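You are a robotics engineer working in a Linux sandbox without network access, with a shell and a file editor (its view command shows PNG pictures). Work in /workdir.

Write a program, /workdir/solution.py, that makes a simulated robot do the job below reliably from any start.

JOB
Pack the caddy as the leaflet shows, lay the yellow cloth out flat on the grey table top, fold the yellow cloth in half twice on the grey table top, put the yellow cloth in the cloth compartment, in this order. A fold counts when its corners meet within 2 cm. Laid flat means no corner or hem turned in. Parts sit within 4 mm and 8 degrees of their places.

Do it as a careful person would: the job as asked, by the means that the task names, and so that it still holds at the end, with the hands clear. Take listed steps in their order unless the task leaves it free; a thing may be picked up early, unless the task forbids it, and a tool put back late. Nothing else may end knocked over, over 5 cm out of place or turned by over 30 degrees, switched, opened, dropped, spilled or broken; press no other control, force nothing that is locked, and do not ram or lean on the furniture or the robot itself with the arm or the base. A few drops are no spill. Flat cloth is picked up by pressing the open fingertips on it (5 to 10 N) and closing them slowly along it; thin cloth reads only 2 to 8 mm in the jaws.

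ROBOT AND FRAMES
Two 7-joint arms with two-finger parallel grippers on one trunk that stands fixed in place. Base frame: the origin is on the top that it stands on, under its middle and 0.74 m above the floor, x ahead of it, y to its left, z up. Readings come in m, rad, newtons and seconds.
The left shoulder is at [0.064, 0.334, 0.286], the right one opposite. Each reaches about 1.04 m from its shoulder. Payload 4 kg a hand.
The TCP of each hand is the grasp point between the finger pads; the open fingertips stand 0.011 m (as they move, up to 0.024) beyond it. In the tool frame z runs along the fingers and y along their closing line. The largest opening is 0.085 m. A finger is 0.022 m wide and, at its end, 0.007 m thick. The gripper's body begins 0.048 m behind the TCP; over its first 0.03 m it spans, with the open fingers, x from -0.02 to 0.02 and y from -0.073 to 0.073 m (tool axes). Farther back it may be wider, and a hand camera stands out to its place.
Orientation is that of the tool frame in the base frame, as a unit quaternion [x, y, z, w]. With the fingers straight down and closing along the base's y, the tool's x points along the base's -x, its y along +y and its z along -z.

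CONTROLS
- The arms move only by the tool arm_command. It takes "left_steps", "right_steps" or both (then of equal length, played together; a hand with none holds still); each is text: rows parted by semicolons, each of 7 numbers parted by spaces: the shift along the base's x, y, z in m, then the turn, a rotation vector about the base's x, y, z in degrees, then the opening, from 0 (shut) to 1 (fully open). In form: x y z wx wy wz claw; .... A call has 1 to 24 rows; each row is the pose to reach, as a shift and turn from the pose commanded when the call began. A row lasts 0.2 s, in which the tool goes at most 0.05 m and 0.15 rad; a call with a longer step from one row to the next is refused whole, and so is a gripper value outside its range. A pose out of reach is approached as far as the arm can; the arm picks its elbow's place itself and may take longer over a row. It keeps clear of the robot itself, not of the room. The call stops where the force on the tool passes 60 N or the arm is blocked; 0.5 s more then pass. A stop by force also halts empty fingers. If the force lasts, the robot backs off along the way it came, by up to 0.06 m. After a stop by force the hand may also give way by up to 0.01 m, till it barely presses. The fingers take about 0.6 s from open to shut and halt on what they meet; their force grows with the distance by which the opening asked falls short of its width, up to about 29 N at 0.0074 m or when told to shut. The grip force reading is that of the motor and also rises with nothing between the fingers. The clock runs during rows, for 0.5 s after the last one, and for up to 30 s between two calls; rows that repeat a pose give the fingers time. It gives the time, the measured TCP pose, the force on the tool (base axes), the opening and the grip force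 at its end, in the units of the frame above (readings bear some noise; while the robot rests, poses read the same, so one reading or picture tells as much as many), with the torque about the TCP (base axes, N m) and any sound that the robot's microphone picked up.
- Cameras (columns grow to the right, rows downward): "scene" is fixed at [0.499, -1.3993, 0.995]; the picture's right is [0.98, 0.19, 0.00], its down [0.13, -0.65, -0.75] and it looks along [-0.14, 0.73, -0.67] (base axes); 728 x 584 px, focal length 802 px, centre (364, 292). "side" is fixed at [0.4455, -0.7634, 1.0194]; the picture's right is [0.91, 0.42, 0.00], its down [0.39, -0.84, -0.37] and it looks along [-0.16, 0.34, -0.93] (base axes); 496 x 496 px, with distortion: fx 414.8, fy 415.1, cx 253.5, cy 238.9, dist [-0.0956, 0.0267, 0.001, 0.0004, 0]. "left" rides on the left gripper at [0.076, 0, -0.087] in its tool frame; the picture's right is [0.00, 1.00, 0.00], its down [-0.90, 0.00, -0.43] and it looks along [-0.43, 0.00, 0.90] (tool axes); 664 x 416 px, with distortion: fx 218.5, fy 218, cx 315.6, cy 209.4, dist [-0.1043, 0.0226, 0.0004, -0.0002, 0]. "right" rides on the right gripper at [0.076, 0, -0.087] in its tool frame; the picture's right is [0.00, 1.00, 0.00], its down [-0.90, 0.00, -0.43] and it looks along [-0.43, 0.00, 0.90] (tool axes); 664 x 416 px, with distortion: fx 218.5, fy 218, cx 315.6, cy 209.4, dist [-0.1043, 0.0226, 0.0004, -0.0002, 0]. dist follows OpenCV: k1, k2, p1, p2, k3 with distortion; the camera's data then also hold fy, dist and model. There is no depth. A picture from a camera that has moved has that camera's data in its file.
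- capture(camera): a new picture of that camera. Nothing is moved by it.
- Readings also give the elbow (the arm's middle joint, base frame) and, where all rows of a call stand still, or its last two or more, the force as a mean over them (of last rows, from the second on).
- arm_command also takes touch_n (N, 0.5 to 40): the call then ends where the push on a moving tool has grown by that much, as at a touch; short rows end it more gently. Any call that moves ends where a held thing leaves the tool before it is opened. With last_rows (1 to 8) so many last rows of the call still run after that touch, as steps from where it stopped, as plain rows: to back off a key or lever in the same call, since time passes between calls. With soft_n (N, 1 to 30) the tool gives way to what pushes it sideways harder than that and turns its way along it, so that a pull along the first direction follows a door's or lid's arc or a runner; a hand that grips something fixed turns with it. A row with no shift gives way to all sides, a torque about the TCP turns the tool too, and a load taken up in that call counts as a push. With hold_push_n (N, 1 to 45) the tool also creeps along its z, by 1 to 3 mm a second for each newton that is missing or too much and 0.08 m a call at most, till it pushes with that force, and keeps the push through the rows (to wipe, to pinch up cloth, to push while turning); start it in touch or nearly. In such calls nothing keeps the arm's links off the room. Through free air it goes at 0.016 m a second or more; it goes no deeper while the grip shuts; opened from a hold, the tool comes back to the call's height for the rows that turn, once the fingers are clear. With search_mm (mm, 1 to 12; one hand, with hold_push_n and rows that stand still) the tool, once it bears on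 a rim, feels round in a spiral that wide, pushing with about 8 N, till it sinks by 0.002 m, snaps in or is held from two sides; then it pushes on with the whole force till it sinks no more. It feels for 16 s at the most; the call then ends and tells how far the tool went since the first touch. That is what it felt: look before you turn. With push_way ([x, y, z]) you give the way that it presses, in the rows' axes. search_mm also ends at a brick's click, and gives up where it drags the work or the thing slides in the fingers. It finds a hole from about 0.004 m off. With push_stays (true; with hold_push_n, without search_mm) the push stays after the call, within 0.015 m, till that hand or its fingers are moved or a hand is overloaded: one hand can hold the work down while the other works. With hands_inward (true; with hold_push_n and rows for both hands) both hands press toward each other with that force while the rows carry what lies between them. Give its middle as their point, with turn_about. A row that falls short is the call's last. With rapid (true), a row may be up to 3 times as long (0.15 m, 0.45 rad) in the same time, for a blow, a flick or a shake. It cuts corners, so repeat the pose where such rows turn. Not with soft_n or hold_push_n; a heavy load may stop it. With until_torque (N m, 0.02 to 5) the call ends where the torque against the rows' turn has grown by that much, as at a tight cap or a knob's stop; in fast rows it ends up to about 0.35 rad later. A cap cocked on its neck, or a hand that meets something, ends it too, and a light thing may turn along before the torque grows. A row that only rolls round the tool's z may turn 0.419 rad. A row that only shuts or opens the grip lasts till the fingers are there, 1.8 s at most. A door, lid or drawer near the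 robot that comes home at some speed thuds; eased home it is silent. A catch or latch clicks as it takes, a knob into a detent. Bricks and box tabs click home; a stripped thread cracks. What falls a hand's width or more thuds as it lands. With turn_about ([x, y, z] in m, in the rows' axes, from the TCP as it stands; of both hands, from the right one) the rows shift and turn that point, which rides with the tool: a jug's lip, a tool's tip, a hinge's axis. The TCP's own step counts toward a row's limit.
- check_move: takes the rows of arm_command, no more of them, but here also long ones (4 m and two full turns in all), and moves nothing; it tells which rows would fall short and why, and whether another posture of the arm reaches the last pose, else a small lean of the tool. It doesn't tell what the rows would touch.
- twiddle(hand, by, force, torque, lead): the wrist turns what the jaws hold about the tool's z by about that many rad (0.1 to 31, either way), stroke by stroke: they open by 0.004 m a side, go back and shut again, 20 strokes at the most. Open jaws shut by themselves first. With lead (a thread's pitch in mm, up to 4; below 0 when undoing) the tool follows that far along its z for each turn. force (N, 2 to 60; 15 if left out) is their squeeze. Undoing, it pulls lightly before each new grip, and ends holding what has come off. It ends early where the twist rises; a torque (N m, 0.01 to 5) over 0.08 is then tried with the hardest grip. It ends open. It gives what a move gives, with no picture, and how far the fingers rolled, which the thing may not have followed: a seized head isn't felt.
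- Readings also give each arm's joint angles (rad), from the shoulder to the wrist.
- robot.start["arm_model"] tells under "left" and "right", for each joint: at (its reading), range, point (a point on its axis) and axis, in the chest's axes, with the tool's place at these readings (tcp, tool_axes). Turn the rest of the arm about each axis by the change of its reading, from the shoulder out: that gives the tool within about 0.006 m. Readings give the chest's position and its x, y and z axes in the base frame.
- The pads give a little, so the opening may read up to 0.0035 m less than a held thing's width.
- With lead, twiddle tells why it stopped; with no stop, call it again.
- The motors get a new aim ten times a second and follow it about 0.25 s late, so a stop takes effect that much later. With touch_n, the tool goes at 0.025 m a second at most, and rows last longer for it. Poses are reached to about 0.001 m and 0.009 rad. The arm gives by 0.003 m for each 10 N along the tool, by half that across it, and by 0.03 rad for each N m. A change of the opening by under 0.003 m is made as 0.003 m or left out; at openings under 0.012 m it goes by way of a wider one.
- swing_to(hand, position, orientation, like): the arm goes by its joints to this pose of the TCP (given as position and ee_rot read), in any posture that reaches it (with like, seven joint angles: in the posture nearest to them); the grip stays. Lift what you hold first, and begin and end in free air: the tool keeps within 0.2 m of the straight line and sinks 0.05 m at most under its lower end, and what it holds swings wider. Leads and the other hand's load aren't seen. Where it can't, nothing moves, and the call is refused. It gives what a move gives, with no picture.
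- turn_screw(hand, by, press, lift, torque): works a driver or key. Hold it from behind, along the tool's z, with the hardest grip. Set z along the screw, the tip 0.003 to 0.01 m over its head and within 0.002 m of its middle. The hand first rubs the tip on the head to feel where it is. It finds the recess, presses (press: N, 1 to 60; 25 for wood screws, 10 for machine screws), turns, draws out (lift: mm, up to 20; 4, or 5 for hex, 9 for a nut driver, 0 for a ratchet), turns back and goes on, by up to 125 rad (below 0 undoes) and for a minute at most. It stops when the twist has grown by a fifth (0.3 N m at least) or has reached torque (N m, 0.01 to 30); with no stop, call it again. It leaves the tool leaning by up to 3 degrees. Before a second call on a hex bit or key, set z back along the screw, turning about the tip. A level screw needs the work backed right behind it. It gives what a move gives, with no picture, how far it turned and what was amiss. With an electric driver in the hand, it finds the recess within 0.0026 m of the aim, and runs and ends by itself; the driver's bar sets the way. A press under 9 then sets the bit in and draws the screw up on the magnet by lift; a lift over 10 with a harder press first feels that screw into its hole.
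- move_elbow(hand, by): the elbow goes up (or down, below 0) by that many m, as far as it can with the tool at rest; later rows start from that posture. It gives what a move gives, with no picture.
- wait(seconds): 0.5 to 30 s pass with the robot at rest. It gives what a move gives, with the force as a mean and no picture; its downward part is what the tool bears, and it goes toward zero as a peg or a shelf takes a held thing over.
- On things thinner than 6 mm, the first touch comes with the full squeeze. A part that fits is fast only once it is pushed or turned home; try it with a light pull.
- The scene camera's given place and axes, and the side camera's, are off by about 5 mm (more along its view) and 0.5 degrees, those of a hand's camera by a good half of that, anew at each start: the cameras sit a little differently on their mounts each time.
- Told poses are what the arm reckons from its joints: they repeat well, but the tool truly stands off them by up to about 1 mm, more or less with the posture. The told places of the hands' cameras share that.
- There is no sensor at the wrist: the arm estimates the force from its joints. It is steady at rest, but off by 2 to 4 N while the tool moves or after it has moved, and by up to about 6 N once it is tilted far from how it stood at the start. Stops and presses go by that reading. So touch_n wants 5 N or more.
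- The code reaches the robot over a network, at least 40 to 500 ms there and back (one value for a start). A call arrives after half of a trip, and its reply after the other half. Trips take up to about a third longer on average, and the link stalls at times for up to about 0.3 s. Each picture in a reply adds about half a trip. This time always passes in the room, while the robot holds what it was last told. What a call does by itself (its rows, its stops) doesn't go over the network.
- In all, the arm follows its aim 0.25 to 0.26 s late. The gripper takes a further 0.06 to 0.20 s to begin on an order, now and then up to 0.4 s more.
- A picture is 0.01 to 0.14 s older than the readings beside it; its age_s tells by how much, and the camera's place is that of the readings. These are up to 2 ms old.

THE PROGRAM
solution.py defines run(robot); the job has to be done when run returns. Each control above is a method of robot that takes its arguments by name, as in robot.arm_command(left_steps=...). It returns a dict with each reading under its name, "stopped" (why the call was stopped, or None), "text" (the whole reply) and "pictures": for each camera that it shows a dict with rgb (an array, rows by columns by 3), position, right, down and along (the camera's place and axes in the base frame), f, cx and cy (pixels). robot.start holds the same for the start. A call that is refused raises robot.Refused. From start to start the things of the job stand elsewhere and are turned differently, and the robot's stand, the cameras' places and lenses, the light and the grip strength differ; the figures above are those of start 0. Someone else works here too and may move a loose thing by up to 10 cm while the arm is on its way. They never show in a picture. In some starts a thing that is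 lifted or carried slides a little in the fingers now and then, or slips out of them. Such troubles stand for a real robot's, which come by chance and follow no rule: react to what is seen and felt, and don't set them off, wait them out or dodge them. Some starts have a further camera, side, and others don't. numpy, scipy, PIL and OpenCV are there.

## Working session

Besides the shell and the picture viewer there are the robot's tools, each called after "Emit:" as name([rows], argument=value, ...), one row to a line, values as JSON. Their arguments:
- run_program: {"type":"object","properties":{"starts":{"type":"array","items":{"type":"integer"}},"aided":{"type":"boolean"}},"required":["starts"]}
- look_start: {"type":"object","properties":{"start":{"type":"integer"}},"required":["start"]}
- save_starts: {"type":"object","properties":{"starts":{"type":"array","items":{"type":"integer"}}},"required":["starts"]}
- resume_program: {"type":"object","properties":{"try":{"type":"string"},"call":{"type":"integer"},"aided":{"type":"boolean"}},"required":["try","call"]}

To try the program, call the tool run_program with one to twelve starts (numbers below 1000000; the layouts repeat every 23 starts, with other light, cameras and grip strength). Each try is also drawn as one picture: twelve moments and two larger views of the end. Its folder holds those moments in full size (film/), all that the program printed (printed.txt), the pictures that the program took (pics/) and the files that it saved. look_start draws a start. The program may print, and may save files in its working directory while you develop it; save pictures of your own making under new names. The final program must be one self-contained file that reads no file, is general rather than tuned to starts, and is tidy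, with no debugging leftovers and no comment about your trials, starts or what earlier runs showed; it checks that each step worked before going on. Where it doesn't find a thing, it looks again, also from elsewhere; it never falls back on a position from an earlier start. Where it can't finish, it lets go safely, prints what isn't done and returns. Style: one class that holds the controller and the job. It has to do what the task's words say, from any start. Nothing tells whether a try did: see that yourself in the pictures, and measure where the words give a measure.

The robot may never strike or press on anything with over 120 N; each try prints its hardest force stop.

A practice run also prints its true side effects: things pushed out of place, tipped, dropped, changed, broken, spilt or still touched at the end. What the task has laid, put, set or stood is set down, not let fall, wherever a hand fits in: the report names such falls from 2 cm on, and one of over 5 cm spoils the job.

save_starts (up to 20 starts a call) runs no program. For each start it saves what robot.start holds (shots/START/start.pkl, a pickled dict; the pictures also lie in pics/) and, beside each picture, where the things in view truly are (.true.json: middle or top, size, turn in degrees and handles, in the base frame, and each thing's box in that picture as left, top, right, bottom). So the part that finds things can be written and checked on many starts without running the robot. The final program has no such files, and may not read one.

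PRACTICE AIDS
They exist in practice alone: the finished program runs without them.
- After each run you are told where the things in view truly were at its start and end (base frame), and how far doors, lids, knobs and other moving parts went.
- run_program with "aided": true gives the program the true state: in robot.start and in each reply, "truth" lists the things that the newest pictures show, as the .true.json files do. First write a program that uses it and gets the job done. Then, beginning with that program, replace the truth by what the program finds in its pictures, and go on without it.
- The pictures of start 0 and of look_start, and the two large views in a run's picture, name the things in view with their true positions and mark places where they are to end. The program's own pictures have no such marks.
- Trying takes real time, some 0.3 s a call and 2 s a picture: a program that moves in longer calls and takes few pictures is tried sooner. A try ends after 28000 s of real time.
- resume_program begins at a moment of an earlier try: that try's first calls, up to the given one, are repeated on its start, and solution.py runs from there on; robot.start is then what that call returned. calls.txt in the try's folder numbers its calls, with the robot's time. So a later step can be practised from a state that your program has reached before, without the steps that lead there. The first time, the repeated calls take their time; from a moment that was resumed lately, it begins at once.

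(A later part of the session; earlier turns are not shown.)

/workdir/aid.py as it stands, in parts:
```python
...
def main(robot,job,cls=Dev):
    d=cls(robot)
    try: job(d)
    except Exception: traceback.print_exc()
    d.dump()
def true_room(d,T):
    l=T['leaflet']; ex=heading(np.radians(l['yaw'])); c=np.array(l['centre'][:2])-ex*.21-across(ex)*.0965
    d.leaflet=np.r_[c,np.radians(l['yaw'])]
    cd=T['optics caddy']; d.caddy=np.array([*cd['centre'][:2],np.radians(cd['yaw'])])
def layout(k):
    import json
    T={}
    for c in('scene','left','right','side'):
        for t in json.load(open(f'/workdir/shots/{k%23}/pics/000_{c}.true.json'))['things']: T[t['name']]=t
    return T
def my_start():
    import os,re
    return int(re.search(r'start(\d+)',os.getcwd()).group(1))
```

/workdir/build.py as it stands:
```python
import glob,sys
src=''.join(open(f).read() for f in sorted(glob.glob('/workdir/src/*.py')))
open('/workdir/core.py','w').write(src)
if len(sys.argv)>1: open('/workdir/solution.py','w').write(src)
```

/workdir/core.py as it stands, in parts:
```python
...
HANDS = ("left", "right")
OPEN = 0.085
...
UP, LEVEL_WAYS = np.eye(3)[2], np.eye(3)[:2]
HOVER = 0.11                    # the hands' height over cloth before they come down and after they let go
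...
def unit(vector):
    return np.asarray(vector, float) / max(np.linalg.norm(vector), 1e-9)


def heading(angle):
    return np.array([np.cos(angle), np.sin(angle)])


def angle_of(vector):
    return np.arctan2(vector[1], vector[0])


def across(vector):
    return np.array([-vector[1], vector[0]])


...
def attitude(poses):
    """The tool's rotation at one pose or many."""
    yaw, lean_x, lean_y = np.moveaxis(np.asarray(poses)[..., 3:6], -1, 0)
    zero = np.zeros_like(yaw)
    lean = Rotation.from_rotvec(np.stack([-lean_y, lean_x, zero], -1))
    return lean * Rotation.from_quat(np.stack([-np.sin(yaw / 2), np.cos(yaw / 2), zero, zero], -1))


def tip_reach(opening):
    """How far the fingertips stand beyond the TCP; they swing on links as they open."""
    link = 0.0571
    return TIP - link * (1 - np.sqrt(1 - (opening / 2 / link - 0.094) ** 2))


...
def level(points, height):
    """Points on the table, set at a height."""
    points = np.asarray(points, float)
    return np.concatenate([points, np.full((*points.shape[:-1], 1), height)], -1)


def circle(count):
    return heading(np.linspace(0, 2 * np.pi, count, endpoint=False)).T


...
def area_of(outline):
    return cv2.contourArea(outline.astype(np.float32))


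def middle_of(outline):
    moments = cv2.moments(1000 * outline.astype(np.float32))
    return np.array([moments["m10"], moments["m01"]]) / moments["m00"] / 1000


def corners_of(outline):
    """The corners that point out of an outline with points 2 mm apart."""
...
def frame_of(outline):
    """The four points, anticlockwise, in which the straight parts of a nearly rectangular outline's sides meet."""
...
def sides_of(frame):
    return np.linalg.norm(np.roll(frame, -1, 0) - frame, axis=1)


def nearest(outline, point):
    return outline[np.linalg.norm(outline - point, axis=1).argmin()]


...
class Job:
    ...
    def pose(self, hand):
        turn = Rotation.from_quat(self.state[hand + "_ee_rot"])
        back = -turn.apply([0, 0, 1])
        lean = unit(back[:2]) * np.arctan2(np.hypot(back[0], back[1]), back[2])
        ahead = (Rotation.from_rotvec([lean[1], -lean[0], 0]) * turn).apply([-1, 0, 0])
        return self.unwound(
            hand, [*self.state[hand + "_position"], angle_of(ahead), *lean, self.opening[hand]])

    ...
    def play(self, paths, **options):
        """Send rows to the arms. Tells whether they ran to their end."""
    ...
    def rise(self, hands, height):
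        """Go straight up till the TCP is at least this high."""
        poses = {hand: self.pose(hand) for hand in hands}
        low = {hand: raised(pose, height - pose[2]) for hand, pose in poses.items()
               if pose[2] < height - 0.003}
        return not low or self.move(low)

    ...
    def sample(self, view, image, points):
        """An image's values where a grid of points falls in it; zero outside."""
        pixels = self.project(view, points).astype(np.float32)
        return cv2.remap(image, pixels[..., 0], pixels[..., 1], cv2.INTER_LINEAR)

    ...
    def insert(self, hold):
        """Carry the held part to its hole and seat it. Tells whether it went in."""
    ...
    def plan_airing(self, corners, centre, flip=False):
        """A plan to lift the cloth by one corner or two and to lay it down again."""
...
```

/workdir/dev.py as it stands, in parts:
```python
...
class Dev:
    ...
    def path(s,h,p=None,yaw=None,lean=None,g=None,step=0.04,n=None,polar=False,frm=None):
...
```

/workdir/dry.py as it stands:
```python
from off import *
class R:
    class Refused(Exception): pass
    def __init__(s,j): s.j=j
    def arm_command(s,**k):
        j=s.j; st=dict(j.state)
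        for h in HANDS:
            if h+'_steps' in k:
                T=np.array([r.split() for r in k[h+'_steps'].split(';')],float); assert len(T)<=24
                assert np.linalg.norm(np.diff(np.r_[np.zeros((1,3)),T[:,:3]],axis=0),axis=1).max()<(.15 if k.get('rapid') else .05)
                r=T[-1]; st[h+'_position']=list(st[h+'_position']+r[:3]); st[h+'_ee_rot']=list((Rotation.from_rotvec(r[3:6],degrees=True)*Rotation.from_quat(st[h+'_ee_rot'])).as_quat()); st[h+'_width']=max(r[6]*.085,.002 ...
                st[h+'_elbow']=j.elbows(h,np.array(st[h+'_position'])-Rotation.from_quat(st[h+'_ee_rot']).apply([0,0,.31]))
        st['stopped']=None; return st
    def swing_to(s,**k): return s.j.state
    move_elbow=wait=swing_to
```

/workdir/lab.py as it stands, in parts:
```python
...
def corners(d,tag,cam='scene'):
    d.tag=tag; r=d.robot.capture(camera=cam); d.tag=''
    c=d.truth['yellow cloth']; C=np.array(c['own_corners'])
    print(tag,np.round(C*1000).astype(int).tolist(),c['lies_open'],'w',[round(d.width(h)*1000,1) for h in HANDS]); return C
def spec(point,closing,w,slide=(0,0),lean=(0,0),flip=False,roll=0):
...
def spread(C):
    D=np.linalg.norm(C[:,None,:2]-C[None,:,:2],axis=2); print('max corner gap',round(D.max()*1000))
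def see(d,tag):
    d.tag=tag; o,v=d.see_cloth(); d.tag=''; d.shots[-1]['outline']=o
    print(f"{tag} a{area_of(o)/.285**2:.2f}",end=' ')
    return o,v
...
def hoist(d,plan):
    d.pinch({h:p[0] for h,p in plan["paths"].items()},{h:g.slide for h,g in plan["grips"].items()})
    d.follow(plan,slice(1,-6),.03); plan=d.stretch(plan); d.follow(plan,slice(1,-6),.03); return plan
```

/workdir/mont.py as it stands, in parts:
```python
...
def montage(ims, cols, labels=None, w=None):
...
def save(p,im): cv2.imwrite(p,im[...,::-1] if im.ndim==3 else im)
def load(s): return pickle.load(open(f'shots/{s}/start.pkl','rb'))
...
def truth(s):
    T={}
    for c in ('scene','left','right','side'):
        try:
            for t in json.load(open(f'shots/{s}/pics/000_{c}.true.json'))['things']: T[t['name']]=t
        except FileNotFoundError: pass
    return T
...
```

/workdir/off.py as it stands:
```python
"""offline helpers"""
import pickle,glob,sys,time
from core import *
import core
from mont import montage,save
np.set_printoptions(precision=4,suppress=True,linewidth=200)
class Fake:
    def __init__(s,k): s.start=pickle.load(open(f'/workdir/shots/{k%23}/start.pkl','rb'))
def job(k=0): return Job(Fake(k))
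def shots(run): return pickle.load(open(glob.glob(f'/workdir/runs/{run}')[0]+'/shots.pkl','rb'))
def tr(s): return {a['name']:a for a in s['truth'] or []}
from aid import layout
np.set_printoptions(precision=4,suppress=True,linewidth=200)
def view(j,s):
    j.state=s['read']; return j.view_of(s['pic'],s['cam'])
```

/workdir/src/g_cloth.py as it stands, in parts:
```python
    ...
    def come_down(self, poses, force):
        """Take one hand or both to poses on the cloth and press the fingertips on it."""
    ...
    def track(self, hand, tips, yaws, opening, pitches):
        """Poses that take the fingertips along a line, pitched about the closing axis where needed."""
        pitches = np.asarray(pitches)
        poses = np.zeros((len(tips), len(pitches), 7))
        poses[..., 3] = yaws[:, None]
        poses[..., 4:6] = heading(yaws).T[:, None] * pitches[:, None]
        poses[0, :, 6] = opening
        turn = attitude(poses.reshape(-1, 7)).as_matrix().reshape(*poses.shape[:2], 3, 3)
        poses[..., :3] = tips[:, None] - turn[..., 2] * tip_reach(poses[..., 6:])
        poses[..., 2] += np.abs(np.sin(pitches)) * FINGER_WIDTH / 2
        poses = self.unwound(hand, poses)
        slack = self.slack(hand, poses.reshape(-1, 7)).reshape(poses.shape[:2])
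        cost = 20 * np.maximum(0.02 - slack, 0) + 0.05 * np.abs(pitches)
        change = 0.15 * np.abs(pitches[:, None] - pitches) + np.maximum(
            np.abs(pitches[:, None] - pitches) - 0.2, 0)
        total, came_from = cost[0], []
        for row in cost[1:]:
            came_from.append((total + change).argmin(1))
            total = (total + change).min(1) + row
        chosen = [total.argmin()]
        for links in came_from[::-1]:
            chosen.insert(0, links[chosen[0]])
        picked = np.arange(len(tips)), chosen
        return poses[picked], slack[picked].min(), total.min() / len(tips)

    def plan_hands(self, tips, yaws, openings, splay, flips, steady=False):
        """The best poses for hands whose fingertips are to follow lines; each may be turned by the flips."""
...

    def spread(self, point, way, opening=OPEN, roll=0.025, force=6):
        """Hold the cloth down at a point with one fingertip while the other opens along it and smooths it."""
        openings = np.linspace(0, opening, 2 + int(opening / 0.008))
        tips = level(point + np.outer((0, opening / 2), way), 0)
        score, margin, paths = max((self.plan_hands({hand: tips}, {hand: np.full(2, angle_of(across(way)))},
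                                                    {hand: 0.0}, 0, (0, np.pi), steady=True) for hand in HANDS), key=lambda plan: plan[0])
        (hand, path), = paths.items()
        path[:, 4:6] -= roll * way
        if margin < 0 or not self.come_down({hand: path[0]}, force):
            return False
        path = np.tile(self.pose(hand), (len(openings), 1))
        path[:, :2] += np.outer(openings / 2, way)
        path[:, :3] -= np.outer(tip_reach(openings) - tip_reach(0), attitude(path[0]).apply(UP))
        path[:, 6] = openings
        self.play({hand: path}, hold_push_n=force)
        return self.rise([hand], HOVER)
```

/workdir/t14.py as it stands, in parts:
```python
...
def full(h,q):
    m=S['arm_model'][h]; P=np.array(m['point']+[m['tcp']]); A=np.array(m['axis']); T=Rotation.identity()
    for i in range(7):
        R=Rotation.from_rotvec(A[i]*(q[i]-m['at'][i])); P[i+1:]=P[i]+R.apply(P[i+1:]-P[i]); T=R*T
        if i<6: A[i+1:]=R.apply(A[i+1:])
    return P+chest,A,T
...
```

View /workdir/v/a.png

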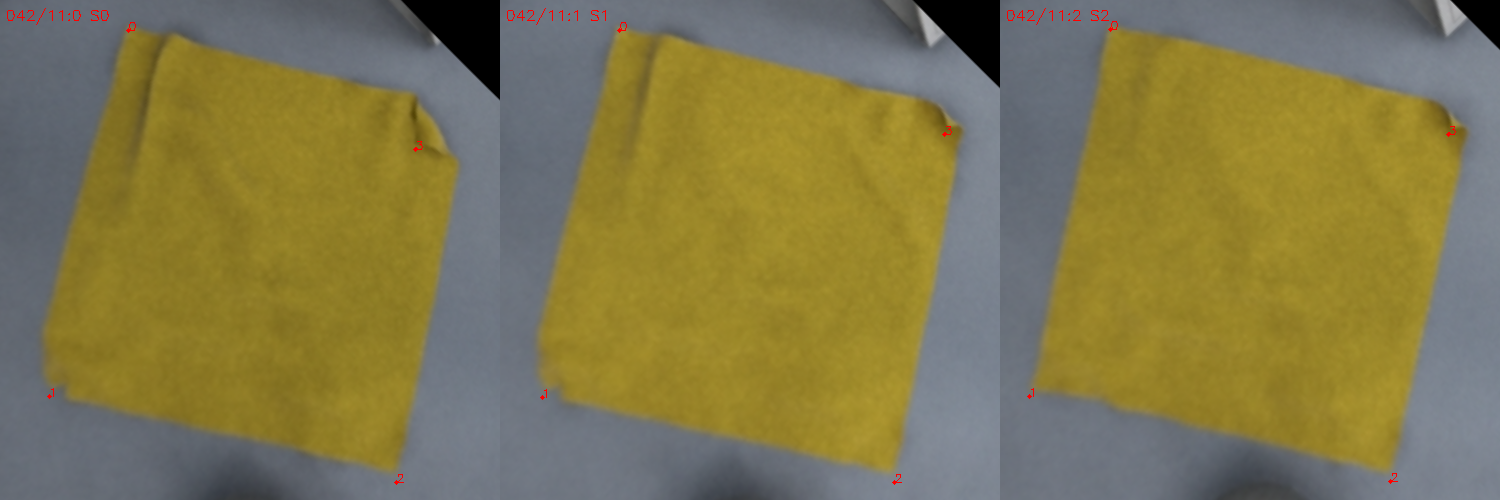

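```bash
cd /workdir && cat > solution.py <<'E'
import sys; sys.path.insert(0,'/workdir')
from lab import *
def rep(d,o):
    F=frame_of(o); gap=[np.linalg.norm(nearest(o,f)-f) for f in F]; c=d.truth['yellow cloth']; print('gaps',np.round(np.array(gap)*1000).astype(int),'sides',np.round(sides_of(F)*1000).astype(int),c['lies_open'],[round(p[2]*1000) for p in c['own_corners']]); return F,gap
def job(d):
    true_room(d,layout(my_start())); d.cloth=np.array([[.22,0]])
    o,v=see(d,'S0'); F,gap=rep(d,o); P=F[int(np.argmax(gap))]
    for i in range(4):
        k=np.linalg.norm(F-P,axis=1).argmin(); way=unit(F[k]-F.mean(0))
        if i==0: d.spread(F[k]-way*.05,way,roll=.025)
        if i==1: d.spread(F[k]-way*.05,way,roll=.0)
        if i==2: d.spread(F[k]-way*.05,way,opening=.035,roll=-.01,force=10)
        if i==3: d.spread(F[k]-way*.03,way,opening=.016,roll=-.01,force=20)
        o,v=see(d,f'S{i+1}'); F,gap=rep(d,o)
def run(robot): main(robot,job)
E
python3 dryrun.py 11 041/11:20; tail -3 runs/042_start11/calls.txt | cut -c1-100
```

```text
S0 a0.95 gaps [ 5 26  3 17] sides [279 266 285 288] 0.94 [6, 1, 3, 3]
S1 a0.95 gaps [ 5 26  3 17] sides [279 266 285 288] 0.94 [6, 1, 3, 3]
S2 a0.95 gaps [ 5 26  3 17] sides [279 266 285 288] 0.94 [6, 1, 3, 3]
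S3 a0.95 gaps [ 5 26  3 17] sides [279 266 285 288] 0.94 [6, 1, 3, 3]
S4 a0.95 gaps [ 5 26  3 17] sides [279 266 285 288] 0.94 [6, 1, 3, 3]
178 449.8 s arm_command
179 453.6 s arm_command
180 454.1 s capture
```

Emit:
resume_program(try="042_start11", call=180, aided=true)

```text
start 11: the program ran to its end; ended at 555 s after 42 calls; force stops 0; side effects: none; picture: runs/043_start11/film.png
truly, at the start (base frame, m): optics caddy middle [0.477, -0.429, 0.014], turned -43.0 degrees; air blower middle [0.28, -0.481, 0.049], turned -8.0 degrees; lens cleaner bottle middle [0.452, -0.686, 0.044], turned 139.0 degrees; swab tube middle [0.381, -0.656, 0.04], turned -22.0 degrees; lens brush middle [0.527, -0.665, 0.037], turned 41.0 degrees; magnifying loupe middle [0.181, -0.444, 0.022], turned -2.0 degrees; blue cover glass pot middle [0.343, -0.607, 0.018], turned -133.0 degrees; orange cover glass pot middle [0.663, -0.68, 0.018], turned -84.0 degrees; yellow cloth middle [0.16, -0.147, 0.017], its own corners [[0.073, -0.16, 0.001], [0.14, -0.139, 0.001], [0.288, -0.116, 0.001], [0.18, -0.174, 0.012]], 19% lying open; grey table top top [0.354, -0.212, 0.0], turned -45.0 degrees; cloth compartment top [0.432, -0.386, 0.006], turned -43.0 degrees; leaflet middle [0.601, -0.227, 0.133], turned -46.0 degrees
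truly, at the end (base frame, m): optics caddy middle [0.477, -0.429, 0.014], turned -43.0 degrees; air blower middle [0.28, -0.481, 0.049], turned -8.0 degrees; lens cleaner bottle middle [0.452, -0.686, 0.044], turned 139.0 degrees; swab tube middle [0.381, -0.656, 0.04], turned -22.0 degrees; lens brush middle [0.527, -0.665, 0.037], turned 41.0 degrees; magnifying loupe middle [0.181, -0.444, 0.022], turned -2.0 degrees; blue cover glass pot middle [0.343, -0.607, 0.018], turned -133.0 degrees; orange cover glass pot middle [0.663, -0.68, 0.018], turned -84.0 degrees; yellow cloth middle [0.237, -0.01, 0.002], its own corners [[0.405, 0.097, 0.006], [0.129, 0.159, 0.004], [0.068, -0.118, 0.002], [0.336, -0.168, 0.022]], 99% lying open; grey table top top [0.354, -0.212, 0.0], turned -45.0 degrees; cloth compartment top [0.432, -0.386, 0.006], turned -43.0 degrees
S0 a0.96 gaps [ 3 13  4  1] sides [280 280 280 279] 0.98 [6, 4, 2, 16]
S1 a0.96 gaps [ 4 11  4  2] sides [281 280 280 279] 0.98 [6, 4, 2, 23]
S2 a0.97 gaps [3 7 4 2] sides [282 280 280 280] 0.99 [6, 4, 2, 21]
S3 a0.97 gaps [ 3 10  3  2] sides [280 280 282 282] 0.99 [6, 4, 2, 23]
S4 a0.97 gaps [3 7 4 1] sides [281 281 282 282] 0.99 [6, 4, 2, 22]
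```

```bash
cd /workdir && python3 sv.py 3 500 '043:S[024]' && python3 - <<'E'
import cv2,glob
a=cv2.imread('/workdir/v/a.png')
f=sorted(glob.glob('/workdir/runs/043_start11/film/*'))
print(f[-3:])
E
```

```text
['/workdir/runs/043_start11/film/09_544s.png', '/workdir/runs/043_start11/film/10_544s.png', '/workdir/runs/043_start11/film/11_555s.png']
```

View /workdir/v/a.png

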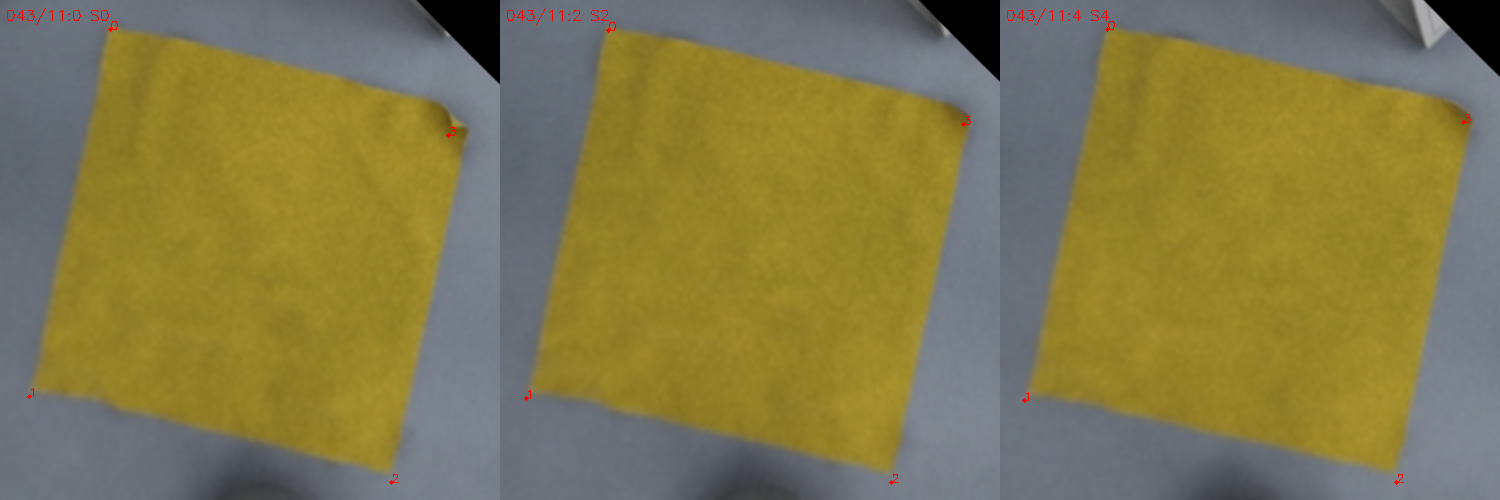

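```bash
cd /workdir && cat > t18.py <<'E'
from off import *
J=job(); ims=[];lab=[]; items=[]
for r in sorted(glob.glob('runs/035_*')+glob.glob('runs/037_*')+glob.glob('runs/041_*')):
    for i,s in enumerate(pickle.load(open(r+'/shots.pkl','rb'))):
        if 'outline' not in s: continue
        o=s['outline']; a=area_of(o)/.285**2
        if a<.88: continue
        F=frame_of(o); c=tr(s)['yellow cloth']; C=np.array(c['own_corners'])
        if sides_of(F).min()<.25: continue
        J.mount[s['cam']]=s['mount']; v=view(J,s)
        for f in F:
            gap=np.linalg.norm(nearest(o,f)-f); k=np.linalg.norm(C[:,:2]-f,axis=1).argmin(); d=np.linalg.norm(C[k,:2]-f)
            if gap<.009 or d<.012: continue
            w=unit(F.mean(0)-f); sp=np.linspace(0,1,130); G=f+(sp[:,None,None]*.09-.01)*w+(sp[None,:,None]-.5)*.09*across(w)
            im=J.sample(v,v['rgb'],level(G,.003)); p=(int(((C[k,:2]-f)@across(w)/.09+.5)*129),int(((C[k,:2]-f)@w+.01)/.09*129)); cv2.circle(im,p,2,(255,0,0),-1)
            items.append((C[k,2],im,f"{r[6:8]}/{r[14:]}{s['tag']} z{C[k,2]*1000:.0f}"))
items.sort(key=lambda t:t[0]); print(len(items))
save('v/a.png',montage([t[1] for t in items],12,[t[2] for t in items]))
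E
python3 t18.py
```

```text
69
```

View /workdir/v/a.png

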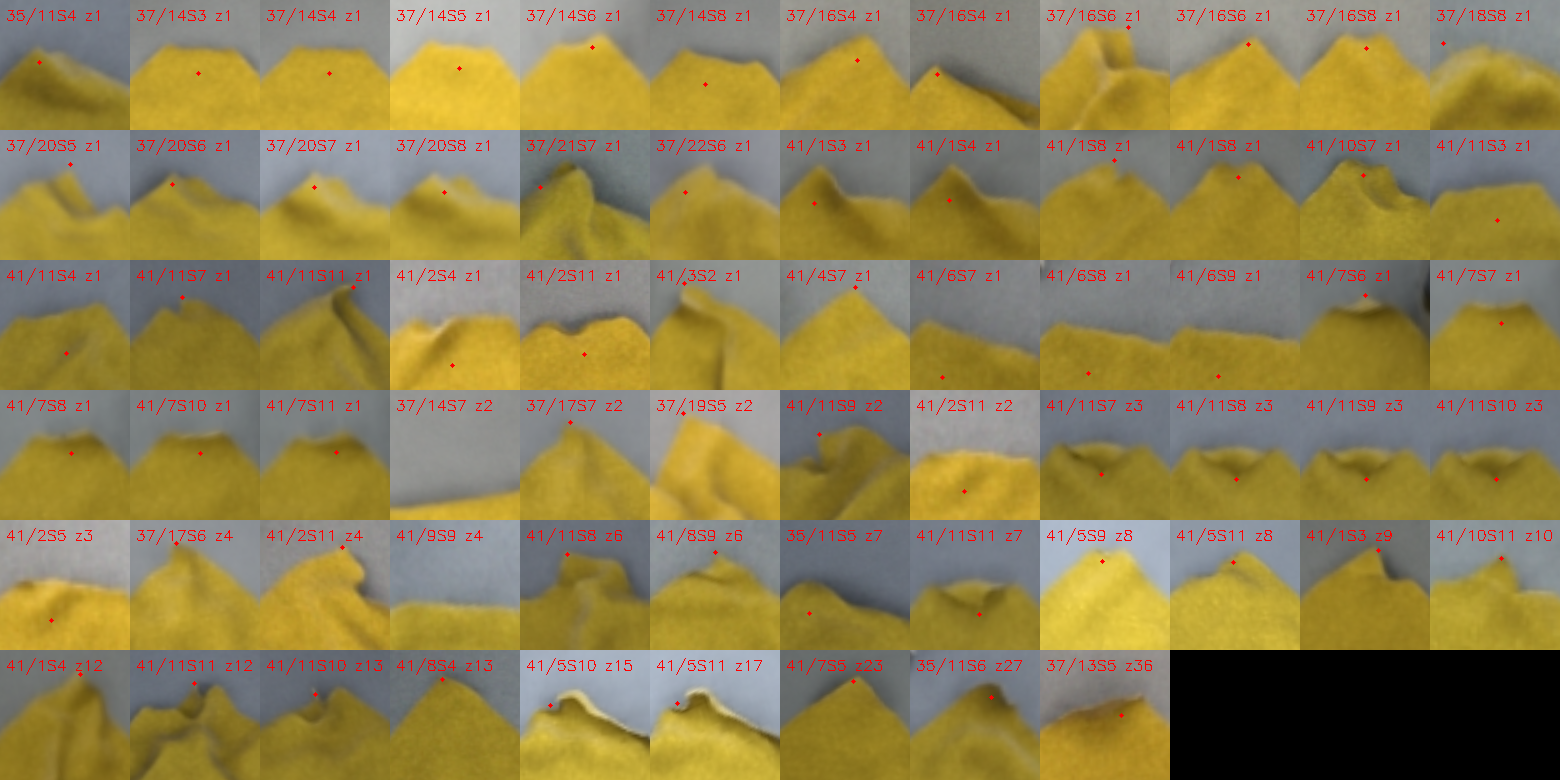

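```bash
cd /workdir && cat > solution.py <<'E'
import sys; sys.path.insert(0,'/workdir')
from lab import *
def rep(d,o):
    F=frame_of(o); gap=[np.linalg.norm(nearest(o,f)-f) for f in F]; c=d.truth['yellow cloth']; print('gaps',np.round(np.array(gap)*1000).astype(int),'sides',np.round(sides_of(F)*1000).astype(int),c['lies_open'],[round(p[2]*1000) for p in c['own_corners']]); return F,np.array(gap)
def job(d):
    true_room(d,layout(my_start())); d.cloth=np.array([[.22,0]])
    o,v=see(d,'S0'); F,gap=rep(d,o); k=int(np.argmax(gap)); K=corners_of(o)
    near=lambda p:min(K,key=lambda c:np.linalg.norm(c.point-p))
    plans=[d.plan_airing([near(F[(k+2)%4]),near(F[(k+j)%4])],middle_of(o),True) for j in (1,3)]
    plan=max(filter(None,plans),key=lambda p:-abs(p['turned']))
    print('turned',plan['turned'],'drag',plan['drag'])
    plan=hoist(d,plan); d.lay(plan,False); f=plan['forward']
    o,v=see(d,'S1'); F,gap=rep(d,o)
    lead=np.argsort(F@f)[2:]; depth=np.mean(F[lead]@f)-np.sort(F@f)[:2].mean(); h=.281-depth; print('hem',h)
    for i,k in enumerate(lead):
        p=F[k]+.02*unit(F[lead[1-i]]-F[k])
        d.spread(p-f*min(h+.016,.06),f); o,v=see(d,f'S{2+i}'); rep(d,o)
    for i in range(3):
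        F=frame_of(o); gap=np.array([np.linalg.norm(nearest(o,q)-q) for q in F]); k=int(np.argmax(gap)); way=unit(F[k]-F.mean(0))
        d.spread(F[k]-way*min(2*gap[k]+.02,.075),way); o,v=see(d,f'S{4+i}'); rep(d,o)
def run(robot): main(robot,job)
E
python3 dryrun.py 14 037/14:13
```

```text
S0 a0.91 gaps [ 6  5  4 23] sides [278 278 264 269] 0.92 [1, 2, 1, 1]
turned 1.3004827715618 drag 0.11
S1 a0.91 gaps [ 6  5  4 23] sides [278 278 264 269] 0.92 [1, 2, 1, 1]
hem 0.009715005275106436
S2 a0.91 gaps [ 6  5  4 23] sides [278 278 264 269] 0.92 [1, 2, 1, 1]
S3 a0.91 gaps [ 6  5  4 23] sides [278 278 264 269] 0.92 [1, 2, 1, 1]
S4 a0.91 gaps [ 6  5  4 23] sides [278 278 264 269] 0.92 [1, 2, 1, 1]
S5 a0.91 gaps [ 6  5  4 23] sides [278 278 264 269] 0.92 [1, 2, 1, 1]
S6 a0.91 gaps [ 6  5  4 23] sides [278 278 264 269] 0.92 [1, 2, 1, 1]
```

Emit:
resume_program(try="037_start14", call=83, aided=true)

```text
start 14: the program ran to its end; ended at 286 s after 49 calls; force stops 0; side effects: none; picture: runs/044_start14/film.png
truly, at the start (base frame, m): optics caddy middle [0.485, -0.4, 0.014], turned -44.0 degrees; air blower middle [0.571, -0.626, 0.049], turned -153.0 degrees; lens cleaner bottle middle [0.343, -0.595, 0.044], turned -175.0 degrees; swab tube middle [0.519, -0.694, 0.04], turned 105.0 degrees; lens brush middle [0.416, -0.567, 0.037], turned -106.0 degrees; magnifying loupe middle [0.265, -0.398, 0.022], turned 43.0 degrees; blue cover glass pot middle [0.552, -0.766, 0.018], turned 135.0 degrees; orange cover glass pot middle [0.322, -0.508, 0.018], turned -165.0 degrees; yellow cloth middle [0.192, -0.175, 0.017], its own corners [[0.122, -0.129, 0.001], [0.193, -0.181, 0.001], [0.316, -0.208, 0.001], [0.193, -0.228, 0.001]],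 21% lying open; grey table top top [0.354, -0.212, 0.0], turned -45.0 degrees; cloth compartment top [0.44, -0.357, 0.006], turned -44.0 degrees; leaflet middle [0.558, -0.142, 0.133], turned -40.0 degrees
truly, at the end (base frame, m): optics caddy middle [0.485, -0.4, 0.014], turned -44.0 degrees; air blower middle [0.571, -0.626, 0.049], turned -153.0 degrees; lens cleaner bottle middle [0.343, -0.595, 0.044], turned -175.0 degrees; swab tube middle [0.519, -0.694, 0.04], turned 105.0 degrees; lens brush middle [0.416, -0.567, 0.037], turned -106.0 degrees; magnifying loupe middle [0.265, -0.398, 0.022], turned 43.0 degrees; blue cover glass pot middle [0.552, -0.766, 0.018], turned 135.0 degrees; orange cover glass pot middle [0.322, -0.508, 0.018], turned -165.0 degrees; yellow cloth middle [0.237, 0.101, 0.003], its own corners [[0.317, -0.077, 0.002], [0.362, 0.081, 0.002], [0.146, 0.223, 0.002], [0.091, 0.054, 0.019]], 77% lying open; grey table top top [0.354, -0.212, 0.0], turned -45.0 degrees; cloth compartment top [0.44, -0.357, 0.006], turned -44.0 degrees
S0 a0.89 gaps [ 6  5  4 23] sides [276 275 263 267] 0.92 [1, 2, 1, 1]
turned 1.3075892969182537 drag 0.11
S1 a0.73 gaps [21  5  9  2] sides [281 226 269 209] 0.75 [2, 3, 2, 19]
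hem 0.06360381351905564
S2 a0.73 gaps [21  5  9  2] sides [281 226 269 210] 0.75 [2, 3, 2, 19]
S3 a0.77 gaps [19  5  7 10] sides [275 220 275 240] 0.77 [2, 2, 2, 19]
S4 a0.77 gaps [20  4  7 10] sides [274 220 275 239] 0.77 [2, 2, 2, 19]
S5 a0.77 gaps [19  5  7 10] sides [275 220 275 240] 0.77 [2, 2, 2, 19]
S6 a0.77 gaps [19  4  7 10] sides [275 220 275 239] 0.77 [2, 2, 2, 19]
```

```bash
cd /workdir && python3 sv.py 4 400 '044:S[0136]'; cut -c1-150 runs/044_start14/log.txt | sed -n 10,40p
```

```text
[7]  t=205 rt=3 r n=4 p=[0.0809, -0.1326, 0.0284] F=[1.5, 0.8, 1.7] w=0.0369 g=0.1 q=[0.5, 0.8, -0.4, 2.4, -0.3, 0.5, -0.5] ev=0.10 
[8]  t=206 rt=4 l n=2 p=[0.0765, 0.0883, 0.0269] F=[1.1, 0.6, 3.1] w=0.0369 g=0.2 q=[0.6, 0.7, -0.5, 2.4, -0.3, 0.2, 2.3] ev=0.34 
[8]  t=206 rt=4 r n=2 p=[0.0802, -0.1329, 0.0265] F=[2.1, 1.3, 0.9] w=0.0369 g=0.0 q=[0.5, 0.8, -0.4, 2.4, -0.3, 0.5, -0.5] ev=0.10 
[9]  t=209 rt=12 l n=8 p=[0.0769, 0.0717, 0.0269] F=[1.4, 4.4, 9.1] w=0.0015 g=29.7 q=[0.6, 0.7, -0.5, 2.4, -0.3, 0.3, 2.2] ev=0.32 
[9]  t=209 rt=12 r n=8 p=[0.0754, -0.1164, 0.0264] F=[2.8, 0.3, 7.7] w=0.0021 g=29.9 q=[0.6, 0.8, -0.4, 2.3, -0.3, 0.5, -0.5] ev=0.10 
[10]  t=210 rt=5 l n=2 p=[0.0769, 0.0705, 0.0287] F=[-0.2, 2.0, 2.3] w=0.0015 g=29.4 q=[0.6, 0.7, -0.5, 2.4, -0.3, 0.3, 2.2] ev=0.33 
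[10]  t=210 rt=5 r n=2 p=[0.0762, -0.1152, 0.0275] F=[1.7, -1.1, 2.3] w=0.0021 g=30.5 q=[0.6, 0.8, -0.4, 2.3, -0.3, 0.5, -0.5] ev=0.10 
[11]  t=213 rt=19 l n=14 p=[0.1838, 0.0649, 0.3388] F=[1.2, 2.8, 0.7] w=0.0015 g=29.2 q=[0.8, -0.0, -0.4, 1.8, -0.0, 1.4, 1.8] ev=0.28 
[11]  t=213 rt=19 r n=14 p=[0.1977, -0.1164, 0.3395] F=[0.4, 1.7, 0.0] w=0.0021 g=29.7 q=[0.6, -0.1, -0.3, 1.8, -0.1, 1.4, -0.7] ev=-0.23 
[12]  t=217 rt=19 l n=13 p=[0.1183, -0.0273, 0.3385] F=[-0.1, 3.5, -0.1] w=0.0015 g=29.8 q=[1.0, 0.1, -0.4, 1.6, 0.1, 1.4, 0.2] ev=0.27 
[12]  t=217 rt=19 r n=13 p=[0.2944, -0.0781, 0.3387] F=[-0.1, -0.4, -0.8] w=0.0021 g=30.2 q=[0.6, 0.1, -0.3, 1.7, 0.0, 1.4, 0.6] ev=-0.15 
[13]  t=219 rt=12 l n=23 p=[0.1063, -0.0238, 0.339] F=[3.8, 1.4, 0.4] w=0.0015 g=29.7 q=[1.1, 0.1, -0.5, 1.6, 0.1, 1.4, 0.2] ev=0.27 stopped in row 9 
[13]  t=219 rt=12 r n=23 p=[0.3061, -0.0816, 0.3384] F=[-2.8, 0.6, 0.0] w=0.0021 g=29.9 q=[0.6, 0.1, -0.2, 1.6, 0.0, 1.4, 0.6] ev=-0.15 stopped in row
[14]  t=220 rt=3 l n=1 p=[0.1096, -0.0248, 0.3393] F=[-0.2, 1.7, 0.8] w=0.0015 g=29.4 q=[1.0, 0.1, -0.4, 1.6, 0.1, 1.4, 0.2] ev=0.27 
[14]  t=220 rt=3 r n=1 p=[0.3034, -0.0814, 0.3386] F=[1.6, 1.1, 0.1] w=0.0021 g=29.9 q=[0.6, 0.1, -0.2, 1.7, 0.0, 1.4, 0.6] ev=-0.15 
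[15]  t=221 rt=5 l n=2 p=[0.1103, -0.0213, 0.3397] F=[0.0, 2.5, 1.3] w=0.0015 g=29.7 q=[1.0, 0.0, -0.4, 1.8, -0.0, 1.2, 0.3] ev=0.28 
[15]  t=221 rt=5 r n=2 p=[0.3017, -0.0809, 0.3388] F=[2.4, 2.2, -1.4] w=0.0021 g=29.9 q=[0.6, 0.1, -0.2, 1.7, 0.0, 1.4, 0.6] ev=-0.15 
[16]  t=224 rt=11 l n=6 p=[0.0651, -0.1934, 0.3412] F=[2.7, 2.1, 0.5] w=0.0015 g=29.4 q=[1.3, 0.4, -0.5, 1.2, 0.2, 1.4, -0.0] ev=0.20 
[16]  t=224 rt=11 r n=6 p=[0.255, -0.2516, 0.339] F=[2.8, 1.5, -0.8] w=0.0021 g=30.6 q=[0.4, -0.2, -0.0, 2.0, 0.0, 1.4, 1.0] ev=-0.29 
[17]  t=228 rt=19 l n=13 p=[0.1083, -0.0274, 0.1727] F=[0.6, 1.2, 3.2] w=0.0015 g=29.4 q=[1.1, 0.4, -0.5, 1.9, 0.2, 0.9, 0.0] ev=0.24 
[17]  t=228 rt=19 r n=13 p=[0.3011, -0.0825, 0.1743] F=[0.4, -0.3, 0.4] w=0.0021 g=29.7 q=[0.6, 0.3, -0.2, 2.0, 0.1, 0.9, 0.5] ev=-0.08 
[18]  t=231 rt=19 l n=12 p=[0.1589, 0.1531, 0.0303] F=[1.7, 0.8, 2.0] w=0.0015 g=29.2 q=[1.1, 0.6, -0.2, 2.4, 0.5, 0.5, -0.1] ev=0.21 
[18]  t=231 rt=19 r n=12 p=[0.3522, 0.1058, 0.0303] F=[1.4, -1.3, 6.2] w=0.0021 g=29.8 q=[0.9, 0.8, -0.1, 1.6, 0.2, 0.7, 0.3] ev=0.12 
[19]  t=234 rt=12 l n=3 p=[0.1585, 0.153, 0.0301] F=[2.0, 0.7, 2.0] w=0.0408 g=0.1 q=[1.1, 0.6, -0.2, 2.4, 0.5, 0.5, -0.1] ev=0.21 
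[19]  t=234 rt=12 r n=3 p=[0.3521, 0.1065, 0.0311] F=[1.6, 1.4, 1.3] w=0.0399 g=0.1 q=[0.9, 0.8, -0.1, 1.6, 0.2, 0.8, 0.3] ev=0.12 
[20]  t=235 rt=4 l n=2 p=[0.1586, 0.153, 0.1092] F=[0.1, 1.4, -0.3] w=0.0408 g=0.1 q=[1.0, 0.4, -0.3, 2.3, 0.3, 0.8, 0.1] ev=0.25 
[20]  t=235 rt=4 r n=2 p=[0.3519, 0.1042, 0.1061] F=[0.7, 1.6, 0.5] w=0.0399 g=0.0 q=[0.9, 0.7, -0.2, 1.5, 0.1, 0.9, 0.3] ev=0.08 
[21]  t=236 rt=1 r n=1 p=[0.3515, 0.105, 0.1098] F=[0.5, 0.7, -1.3] w=0.0399 g=0.1 q=[0.9, 0.7, -0.2, 1.5, 0.1, 0.9, 0.3] ev=0.08 
[22]  t=240 rt=4 l n=13 p=[0.2105, 0.1479, 0.3601] F=[-1.1, 1.8, 0.5] w=0.0408 g=0.0 q=[0.7, -0.1, -0.3, 1.8, 0.1, 1.6, 0.6] ev=0.28 
[22]  t=240 rt=4 r n=13 p=[0.431, -0.1071, 0.3593] F=[1.3, 2.2, 0.4] w=0.0399 g=0.0 q=[0.5, 0.3, 0.0, 1.4, -0.0, 1.5, -0.1] ev=-0.08 
[23]  t=244 rt=4 l n=12 p=[0.2995, 0.1659, 0.3603] F=[0.6, 2.6, 1.8] w=0.0408 g=0.0 q=[0.5, -0.1, -0.0, 1.7, -0.0, 1.5, 0.9] ev=0.28 
```

View /workdir/v/a.png

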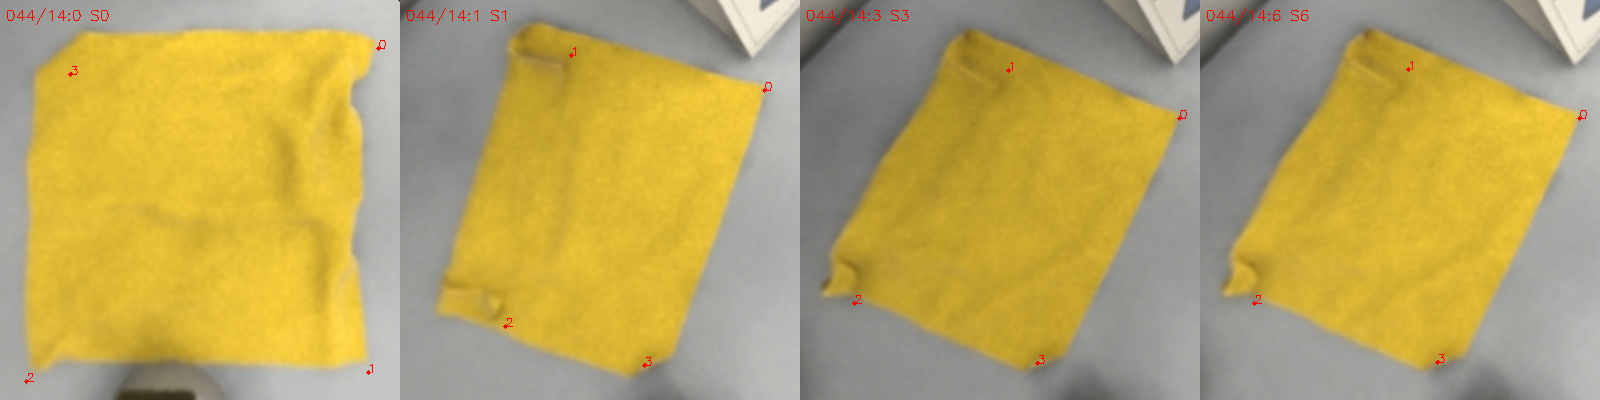

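```bash
cd /workdir && for r in 030 031 032 033; do cat runs/${r}_start*/printed.txt | head -12; done; grep -n "cap" runs/012_start1/log.txt | cut -c1-170| tail -8; cat runs/012_start1/solution.py | tail -40
```

```text
EXP A1
0.060277183140909456
shut [6.5] [6.5]
up [[222, -60, 62], [217, -20, 66], [215, -21, 51], [213, -42, 64]] 0.09 w [30.0, 2.9]
down [[214, -28, 10], [233, -12, 4], [218, -31, 2], [214, -23, 3]] 0.21 w [30.0, 3.2]
end [[214, -35, 8], [235, -16, 3], [218, -36, 1], [214, -29, 1]] 0.25 w [30.0, 29.5]
max corner gap 28
EXP B1
-0.010313284517100792
shut [2.9, 2.9] [2.9, 2.9]
up [[218, -48, 52], [222, -17, 55], [226, -18, 33], [214, -25, 54]] 0.08 w [2.9, 2.9]
down [[212, -39, 16], [208, -15, 5], [224, -28, 1], [213, -35, 5]] 0.22 w [2.9, 3.2]
end [[212, -38, 18], [208, -15, 4], [224, -28, 1], [213, -35, 6]] 0.25 w [30.0, 85.2]
max corner gap 23
EXP C1
-0.0062564847009984395
shut [2.9, 2.4] [2.9, 2.4]
up [[198, -95, 90], [217, 17, 70], [218, 17, 56], [201, -87, 88]] 0.15 w [2.4, 2.9]
down [[223, -63, 3], [216, 7, 1], [217, -8, 1], [219, -58, 1]] 0.25 w [2.4, 2.9]
end [[217, -59, 4], [221, 14, 1], [219, -1, 1], [214, -53, 1]] 0.25 w [30.4, 85.2]
max corner gap 73
Traceback (most recent call last):
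  File "/workdir/aid.py", line 40, in main
    try: job(d)
         ~~~^^^
  File "solution.py", line 13, in job
    o,K,c=see(d,'S0')
          ~~~^^^^^^^^
  File "solution.py", line 4, in see
    d.tag=tag; o=d.see_cloth(); d.tag=''; d.shots[-1]['outline']=o
                 ^^^^^^^^^^^
AttributeError: 'Dev' object has no attribute 'see_cloth'
Traceback (most recent call last):
9:[5] cap 0 right T1 ([[0.097, -0.165, 0.006], [0.114, 0.117, 0.001], [0.38, 0.111, 0.003], [0.379, -0.173, 0.004]], 0.97, 0.014)
17:[9] cap 1 left g ([[0.109, -0.167, 0.005], [0.127, 0.117, 0.001], [0.374, 0.111, 0.006], [0.364, -0.173, 0.004]], 0.89, 0.015)
18:[10] cap 2 right g ([[0.109, -0.167, 0.005], [0.127, 0.117, 0.001], [0.374, 0.111, 0.006], [0.364, -0.173, 0.004]], 0.89, 0.015)
21:[12] cap 3 side hang ([[0.167, -0.17, 0.022], [0.196, 0.11, 0.026], [0.198, 0.118, 0.021], [0.187, -0.167, 0.019]], 0.1, 0.162)
22:[13] cap 4 left hang ([[0.174, -0.17, 0.021], [0.2, 0.11, 0.026], [0.202, 0.118, 0.021], [0.189, -0.166, 0.019]], 0.09, 0.162)
25:[15] cap 5 left laid ([[0.209, -0.171, 0.007], [0.221, 0.113, 0.001], [0.223, 0.119, 0.001], [0.211, -0.168, 0.001]], 0.49, 0.016)
26:[16] cap 6 right laid ([[0.209, -0.171, 0.007], [0.221, 0.113, 0.001], [0.223, 0.119, 0.001], [0.211, -0.168, 0.001]], 0.49, 0.016)
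33:[20] cap 7 right T2 ([[0.209, -0.171, 0.007], [0.222, 0.113, 0.002], [0.223, 0.118, 0.001], [0.211, -0.168, 0.001]], 0.51, 0.015)
import sys, os, traceback
sys.path.insert(0,'/workdir')
from dev import *
def midfold(d,a,b,t,w,inset,hang,lean=0.0,end=None):
    e=unit(b-a); G={}
    for h,p,s in(('left',a,1),('right',b,-1)):
        q=p+s*e*inset
        y=ang(s*e)
        G[h]=(q,y,np.zeros(2),-s*e*lean)
    log('widths',pinch3(d,G,w))
    d.cap('left','g');d.cap('right','g')
    A={h:tip(d,h)[:2] for h in H}
    def way(pts): return {h:[(P3(A[h]+t*x,z),G[h][1],G[h][3]) for x,z in pts] for h in H}
    carry(d,way([(0,0.05),(-0.05,hang)]),step=0.025)
    d.cap('side','hang'); d.cap('left','hang')
    carry(d,way([(-0.03,hang-0.03),(0.07,0.03),(0.1,0.004)]),step=0.02)
    d.cap('left','laid');d.cap('right','laid')
    release(d,{h:np.zeros(2) for h in H},0.03)
def job(d):
    w=0.04
    d.both({h:dict(p=d.p(h)-[0,0,0.002]) for h in H})
    spread(d,{'left':np.array([0,w/2]),'right':np.array([0,-w/2])},w)
    look(d,'right',(0.23,-0.02),tag='T1')
    C=own(d)[:,:2]
    a=(C[1]+C[2])/2; b=(C[0]+C[3])/2; t=unit(C[2]+C[3]-C[0]-C[1])
    midfold(d,a,b,t,0.034,0.014,0.15)
    look(d,'right',(0.23,-0.02),tag='T2')
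def run(robot):
    d=Dev(robot)
    try: job(d)
    except Exception: traceback.print_exc()
    d.dump()
```

```bash
cd /workdir && python3 - <<'E'
g='src/g_cloth.py'
s=open(g).read()
s=s[:s.index('    def spread(')]
s+='''    def plan_spread(self, point, way):
        """A hand, its pose and its final opening for smoothing the cloth from a point in about a direction; or None."""
        for opening, turn in itertools.product((OPEN, 0.06), (0, 0.35, -0.35, 0.7, -0.7)):
            ahead = heading(angle_of(way) + turn)
            start = point + 0.04 * (way - ahead)
            tips = level(start + np.outer((0, opening / 2), ahead), 0)
            _, margin, paths = max((self.plan_hands(
                {hand: tips}, {hand: np.full(2, angle_of(across(ahead)))}, {hand: (0, opening)}, 0, (0, np.pi), steady=True)
                for hand in HANDS), key=lambda plan: plan[0])
            if margin > 0.002:
                (hand, path), = paths.items()
                return hand, path[0], ahead, opening
        return None

    def spread(self, hand, pose, way, opening):
        """Hold the cloth down with one fingertip while the other opens along it and smooths it."""
        pose[4:6] -= 0.02 * way
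        if not self.come_down({hand: pose}, 6):
            return
        openings = np.linspace(0, opening, 2 + int(opening / 0.008))
        path = np.tile(self.pose(hand), (len(openings), 1))
        path[:, :2] += np.outer(openings / 2, way)
        path[:, :3] -= np.outer(tip_reach(openings) - tip_reach(0), attitude(pose).apply(UP))
        path[:, 6] = openings
        self.play({hand: path}, hold_push_n=6)
        self.rise([hand], HOVER)
'''
s=s.replace('''        poses[0, :, 6] = opening
''','''        poses[:np.size(opening), :, 6] = np.reshape(opening, (-1, 1))
''')
open(g,'w').write(s)
E
python3 build.py; cat > t19.py <<'E'
from off import *
from aid import true_room
import re
tot=[]
for r in sorted(glob.glob('runs/041_*')):
    k=int(r[14:]); J=job(k); true_room(J,layout(k))
    for i,s in enumerate(pickle.load(open(r+'/shots.pkl','rb'))):
        if 'outline' not in s: continue
        o=s['outline']; a=area_of(o)/.285**2
        if a<.93: continue
        F=frame_of(o); out=[]; t=time.time()
        for f in F:
            w=unit(f-F.mean(0)); p=J.plan_spread(f-.05*w,w); tot.append(p is not None)
            out.append('NONE%s'%np.round(f,2) if p is None else f"{p[0][0]}{p[3]*1000:.0f}/{np.degrees(np.arccos(min(1,p[2]@w))):.0f}")
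        print(k,s['tag'],np.round(F.mean(0),2),round(np.degrees(angle_of(F[1]-F[0]))%90),*out,f'{time.time()-t:.1f}s')
print(np.mean(tot))
E
python3 t19.py
```

```text
0 S5 [ 0.31 -0.05] 76 l85/0 l85/20 l85/20 r85/0 0.1s
0 S6 [ 0.18 -0.03] 2 r85/0 l85/0 l85/0 l85/0 0.1s
0 S7 [ 0.19 -0.03] 3 r85/0 l85/0 l85/0 l85/0 0.1s
0 S11 [ 0.19 -0.02] 73 l85/20 l85/0 l85/0 r85/0 0.1s
1 S6 [ 0.19 -0.  ] 73 l85/20 l85/0 l85/0 r85/0 0.1s
1 S7 [ 0.2 -0. ] 74 l85/20 l85/0 l85/0 r85/0 0.1s
1 S8 [ 0.31 -0.05] 77 l85/0 l85/40 l85/40 l85/0 0.1s
1 S9 [0.19 0.01] 82 l85/0 l85/0 l85/0 r85/0 0.1s
11 S3 [0.17 0.01] 13 r85/20 l85/0 l85/0 r85/0 0.1s
11 S7 [ 0.23 -0.01] 79 l85/0 l85/0 l85/0 r85/0 0.1s
11 S8 [ 0.2 -0. ] 81 l85/0 l85/0 l85/0 r85/0 0.1s
11 S10 [0.22 0.  ] 67 l85/20 l85/0 l85/0 r85/0 0.1s
2 S4 [ 0.2  -0.02] 85 l85/0 l85/0 l85/0 r85/0 0.1s
3 S3 [0.2  0.02] 88 l85/0 l85/0 l85/0 r85/0 0.1s
3 S4 [0.2  0.02] 0 l85/0 l85/0 l85/0 r85/0 0.1s
4 S6 [ 0.21 -0.04] 9 r85/0 l85/0 l85/0 l85/0 0.1s
4 S7 [ 0.22 -0.03] 7 r85/0 l85/0 l85/0 l85/0 0.1s
4 S8 [ 0.22 -0.01] 76 l85/0 l85/0 r85/0 r85/0 0.1s
5 S9 [0.18 0.01] 15 r85/20 l85/0 l85/0 r85/0 0.1s
5 S10 [ 0.2  -0.03] 2 r85/0 l85/0 l85/0 l85/0 0.1s
5 S11 [ 0.22 -0.01] 76 l85/0 l85/0 l85/0 r85/0 0.1s
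6 S4 [0.18 0.04] 2 r85/20 l85/0 l85/0 r85/0 0.1s
6 S5 [ 0.24 -0.01] 76 l85/0 l85/0 r85/0 r85/0 0.1s
6 S6 [0.19 0.01] 88 l85/0 l85/0 l85/0 r85/0 0.1s
6 S7 [ 0.25 -0.04] 1 r85/0 l85/0 l85/0 l85/0 0.1s
6 S8 [0.21 0.02] 1 r85/0 l85/0 l85/0 r85/0 0.1s
6 S9 [0.21 0.03] 87 r85/0 l85/0 l85/0 r85/0 0.1s
6 S11 [ 0.23 -0.01] 75 l85/0 l85/0 r85/0 r85/0 0.1s
7 S6 [ 0.2  -0.01] 70 l85/20 l85/0 l85/0 r85/0 0.1s
7 S7 [ 0.23 -0.01] 75 l85/0 l85/0 l85/0 r85/0 0.1s
7 S8 [ 0.24 -0.01] 76 l85/0 l85/0 l85/0 r85/0 0.1s
7 S9 [ 0.29 -0.04] 73 l85/0 l85/0 r85/0 r85/0 0.1s
7 S10 [ 0.23 -0.01] 75 l85/0 l85/0 l85/0 r85/0 0.1s
7 S11 [ 0.24 -0.01] 77 l85/0 l85/0 l85/0 r85/0 0.1s
8 S3 [ 0.32 -0.02] 5 r85/0 l85/0 l85/0 r60/20 0.1s
8 S4 [ 0.2  -0.02] 89 l85/0 l85/0 l85/0 r85/0 0.1s
8 S5 [ 0.2  -0.02] 1 l85/0 l85/0 l85/0 r85/0 0.1s
8 S9 [ 0.2  -0.02] 76 l85/20 l85/0 l85/0 r85/0 0.1s
1.0
```

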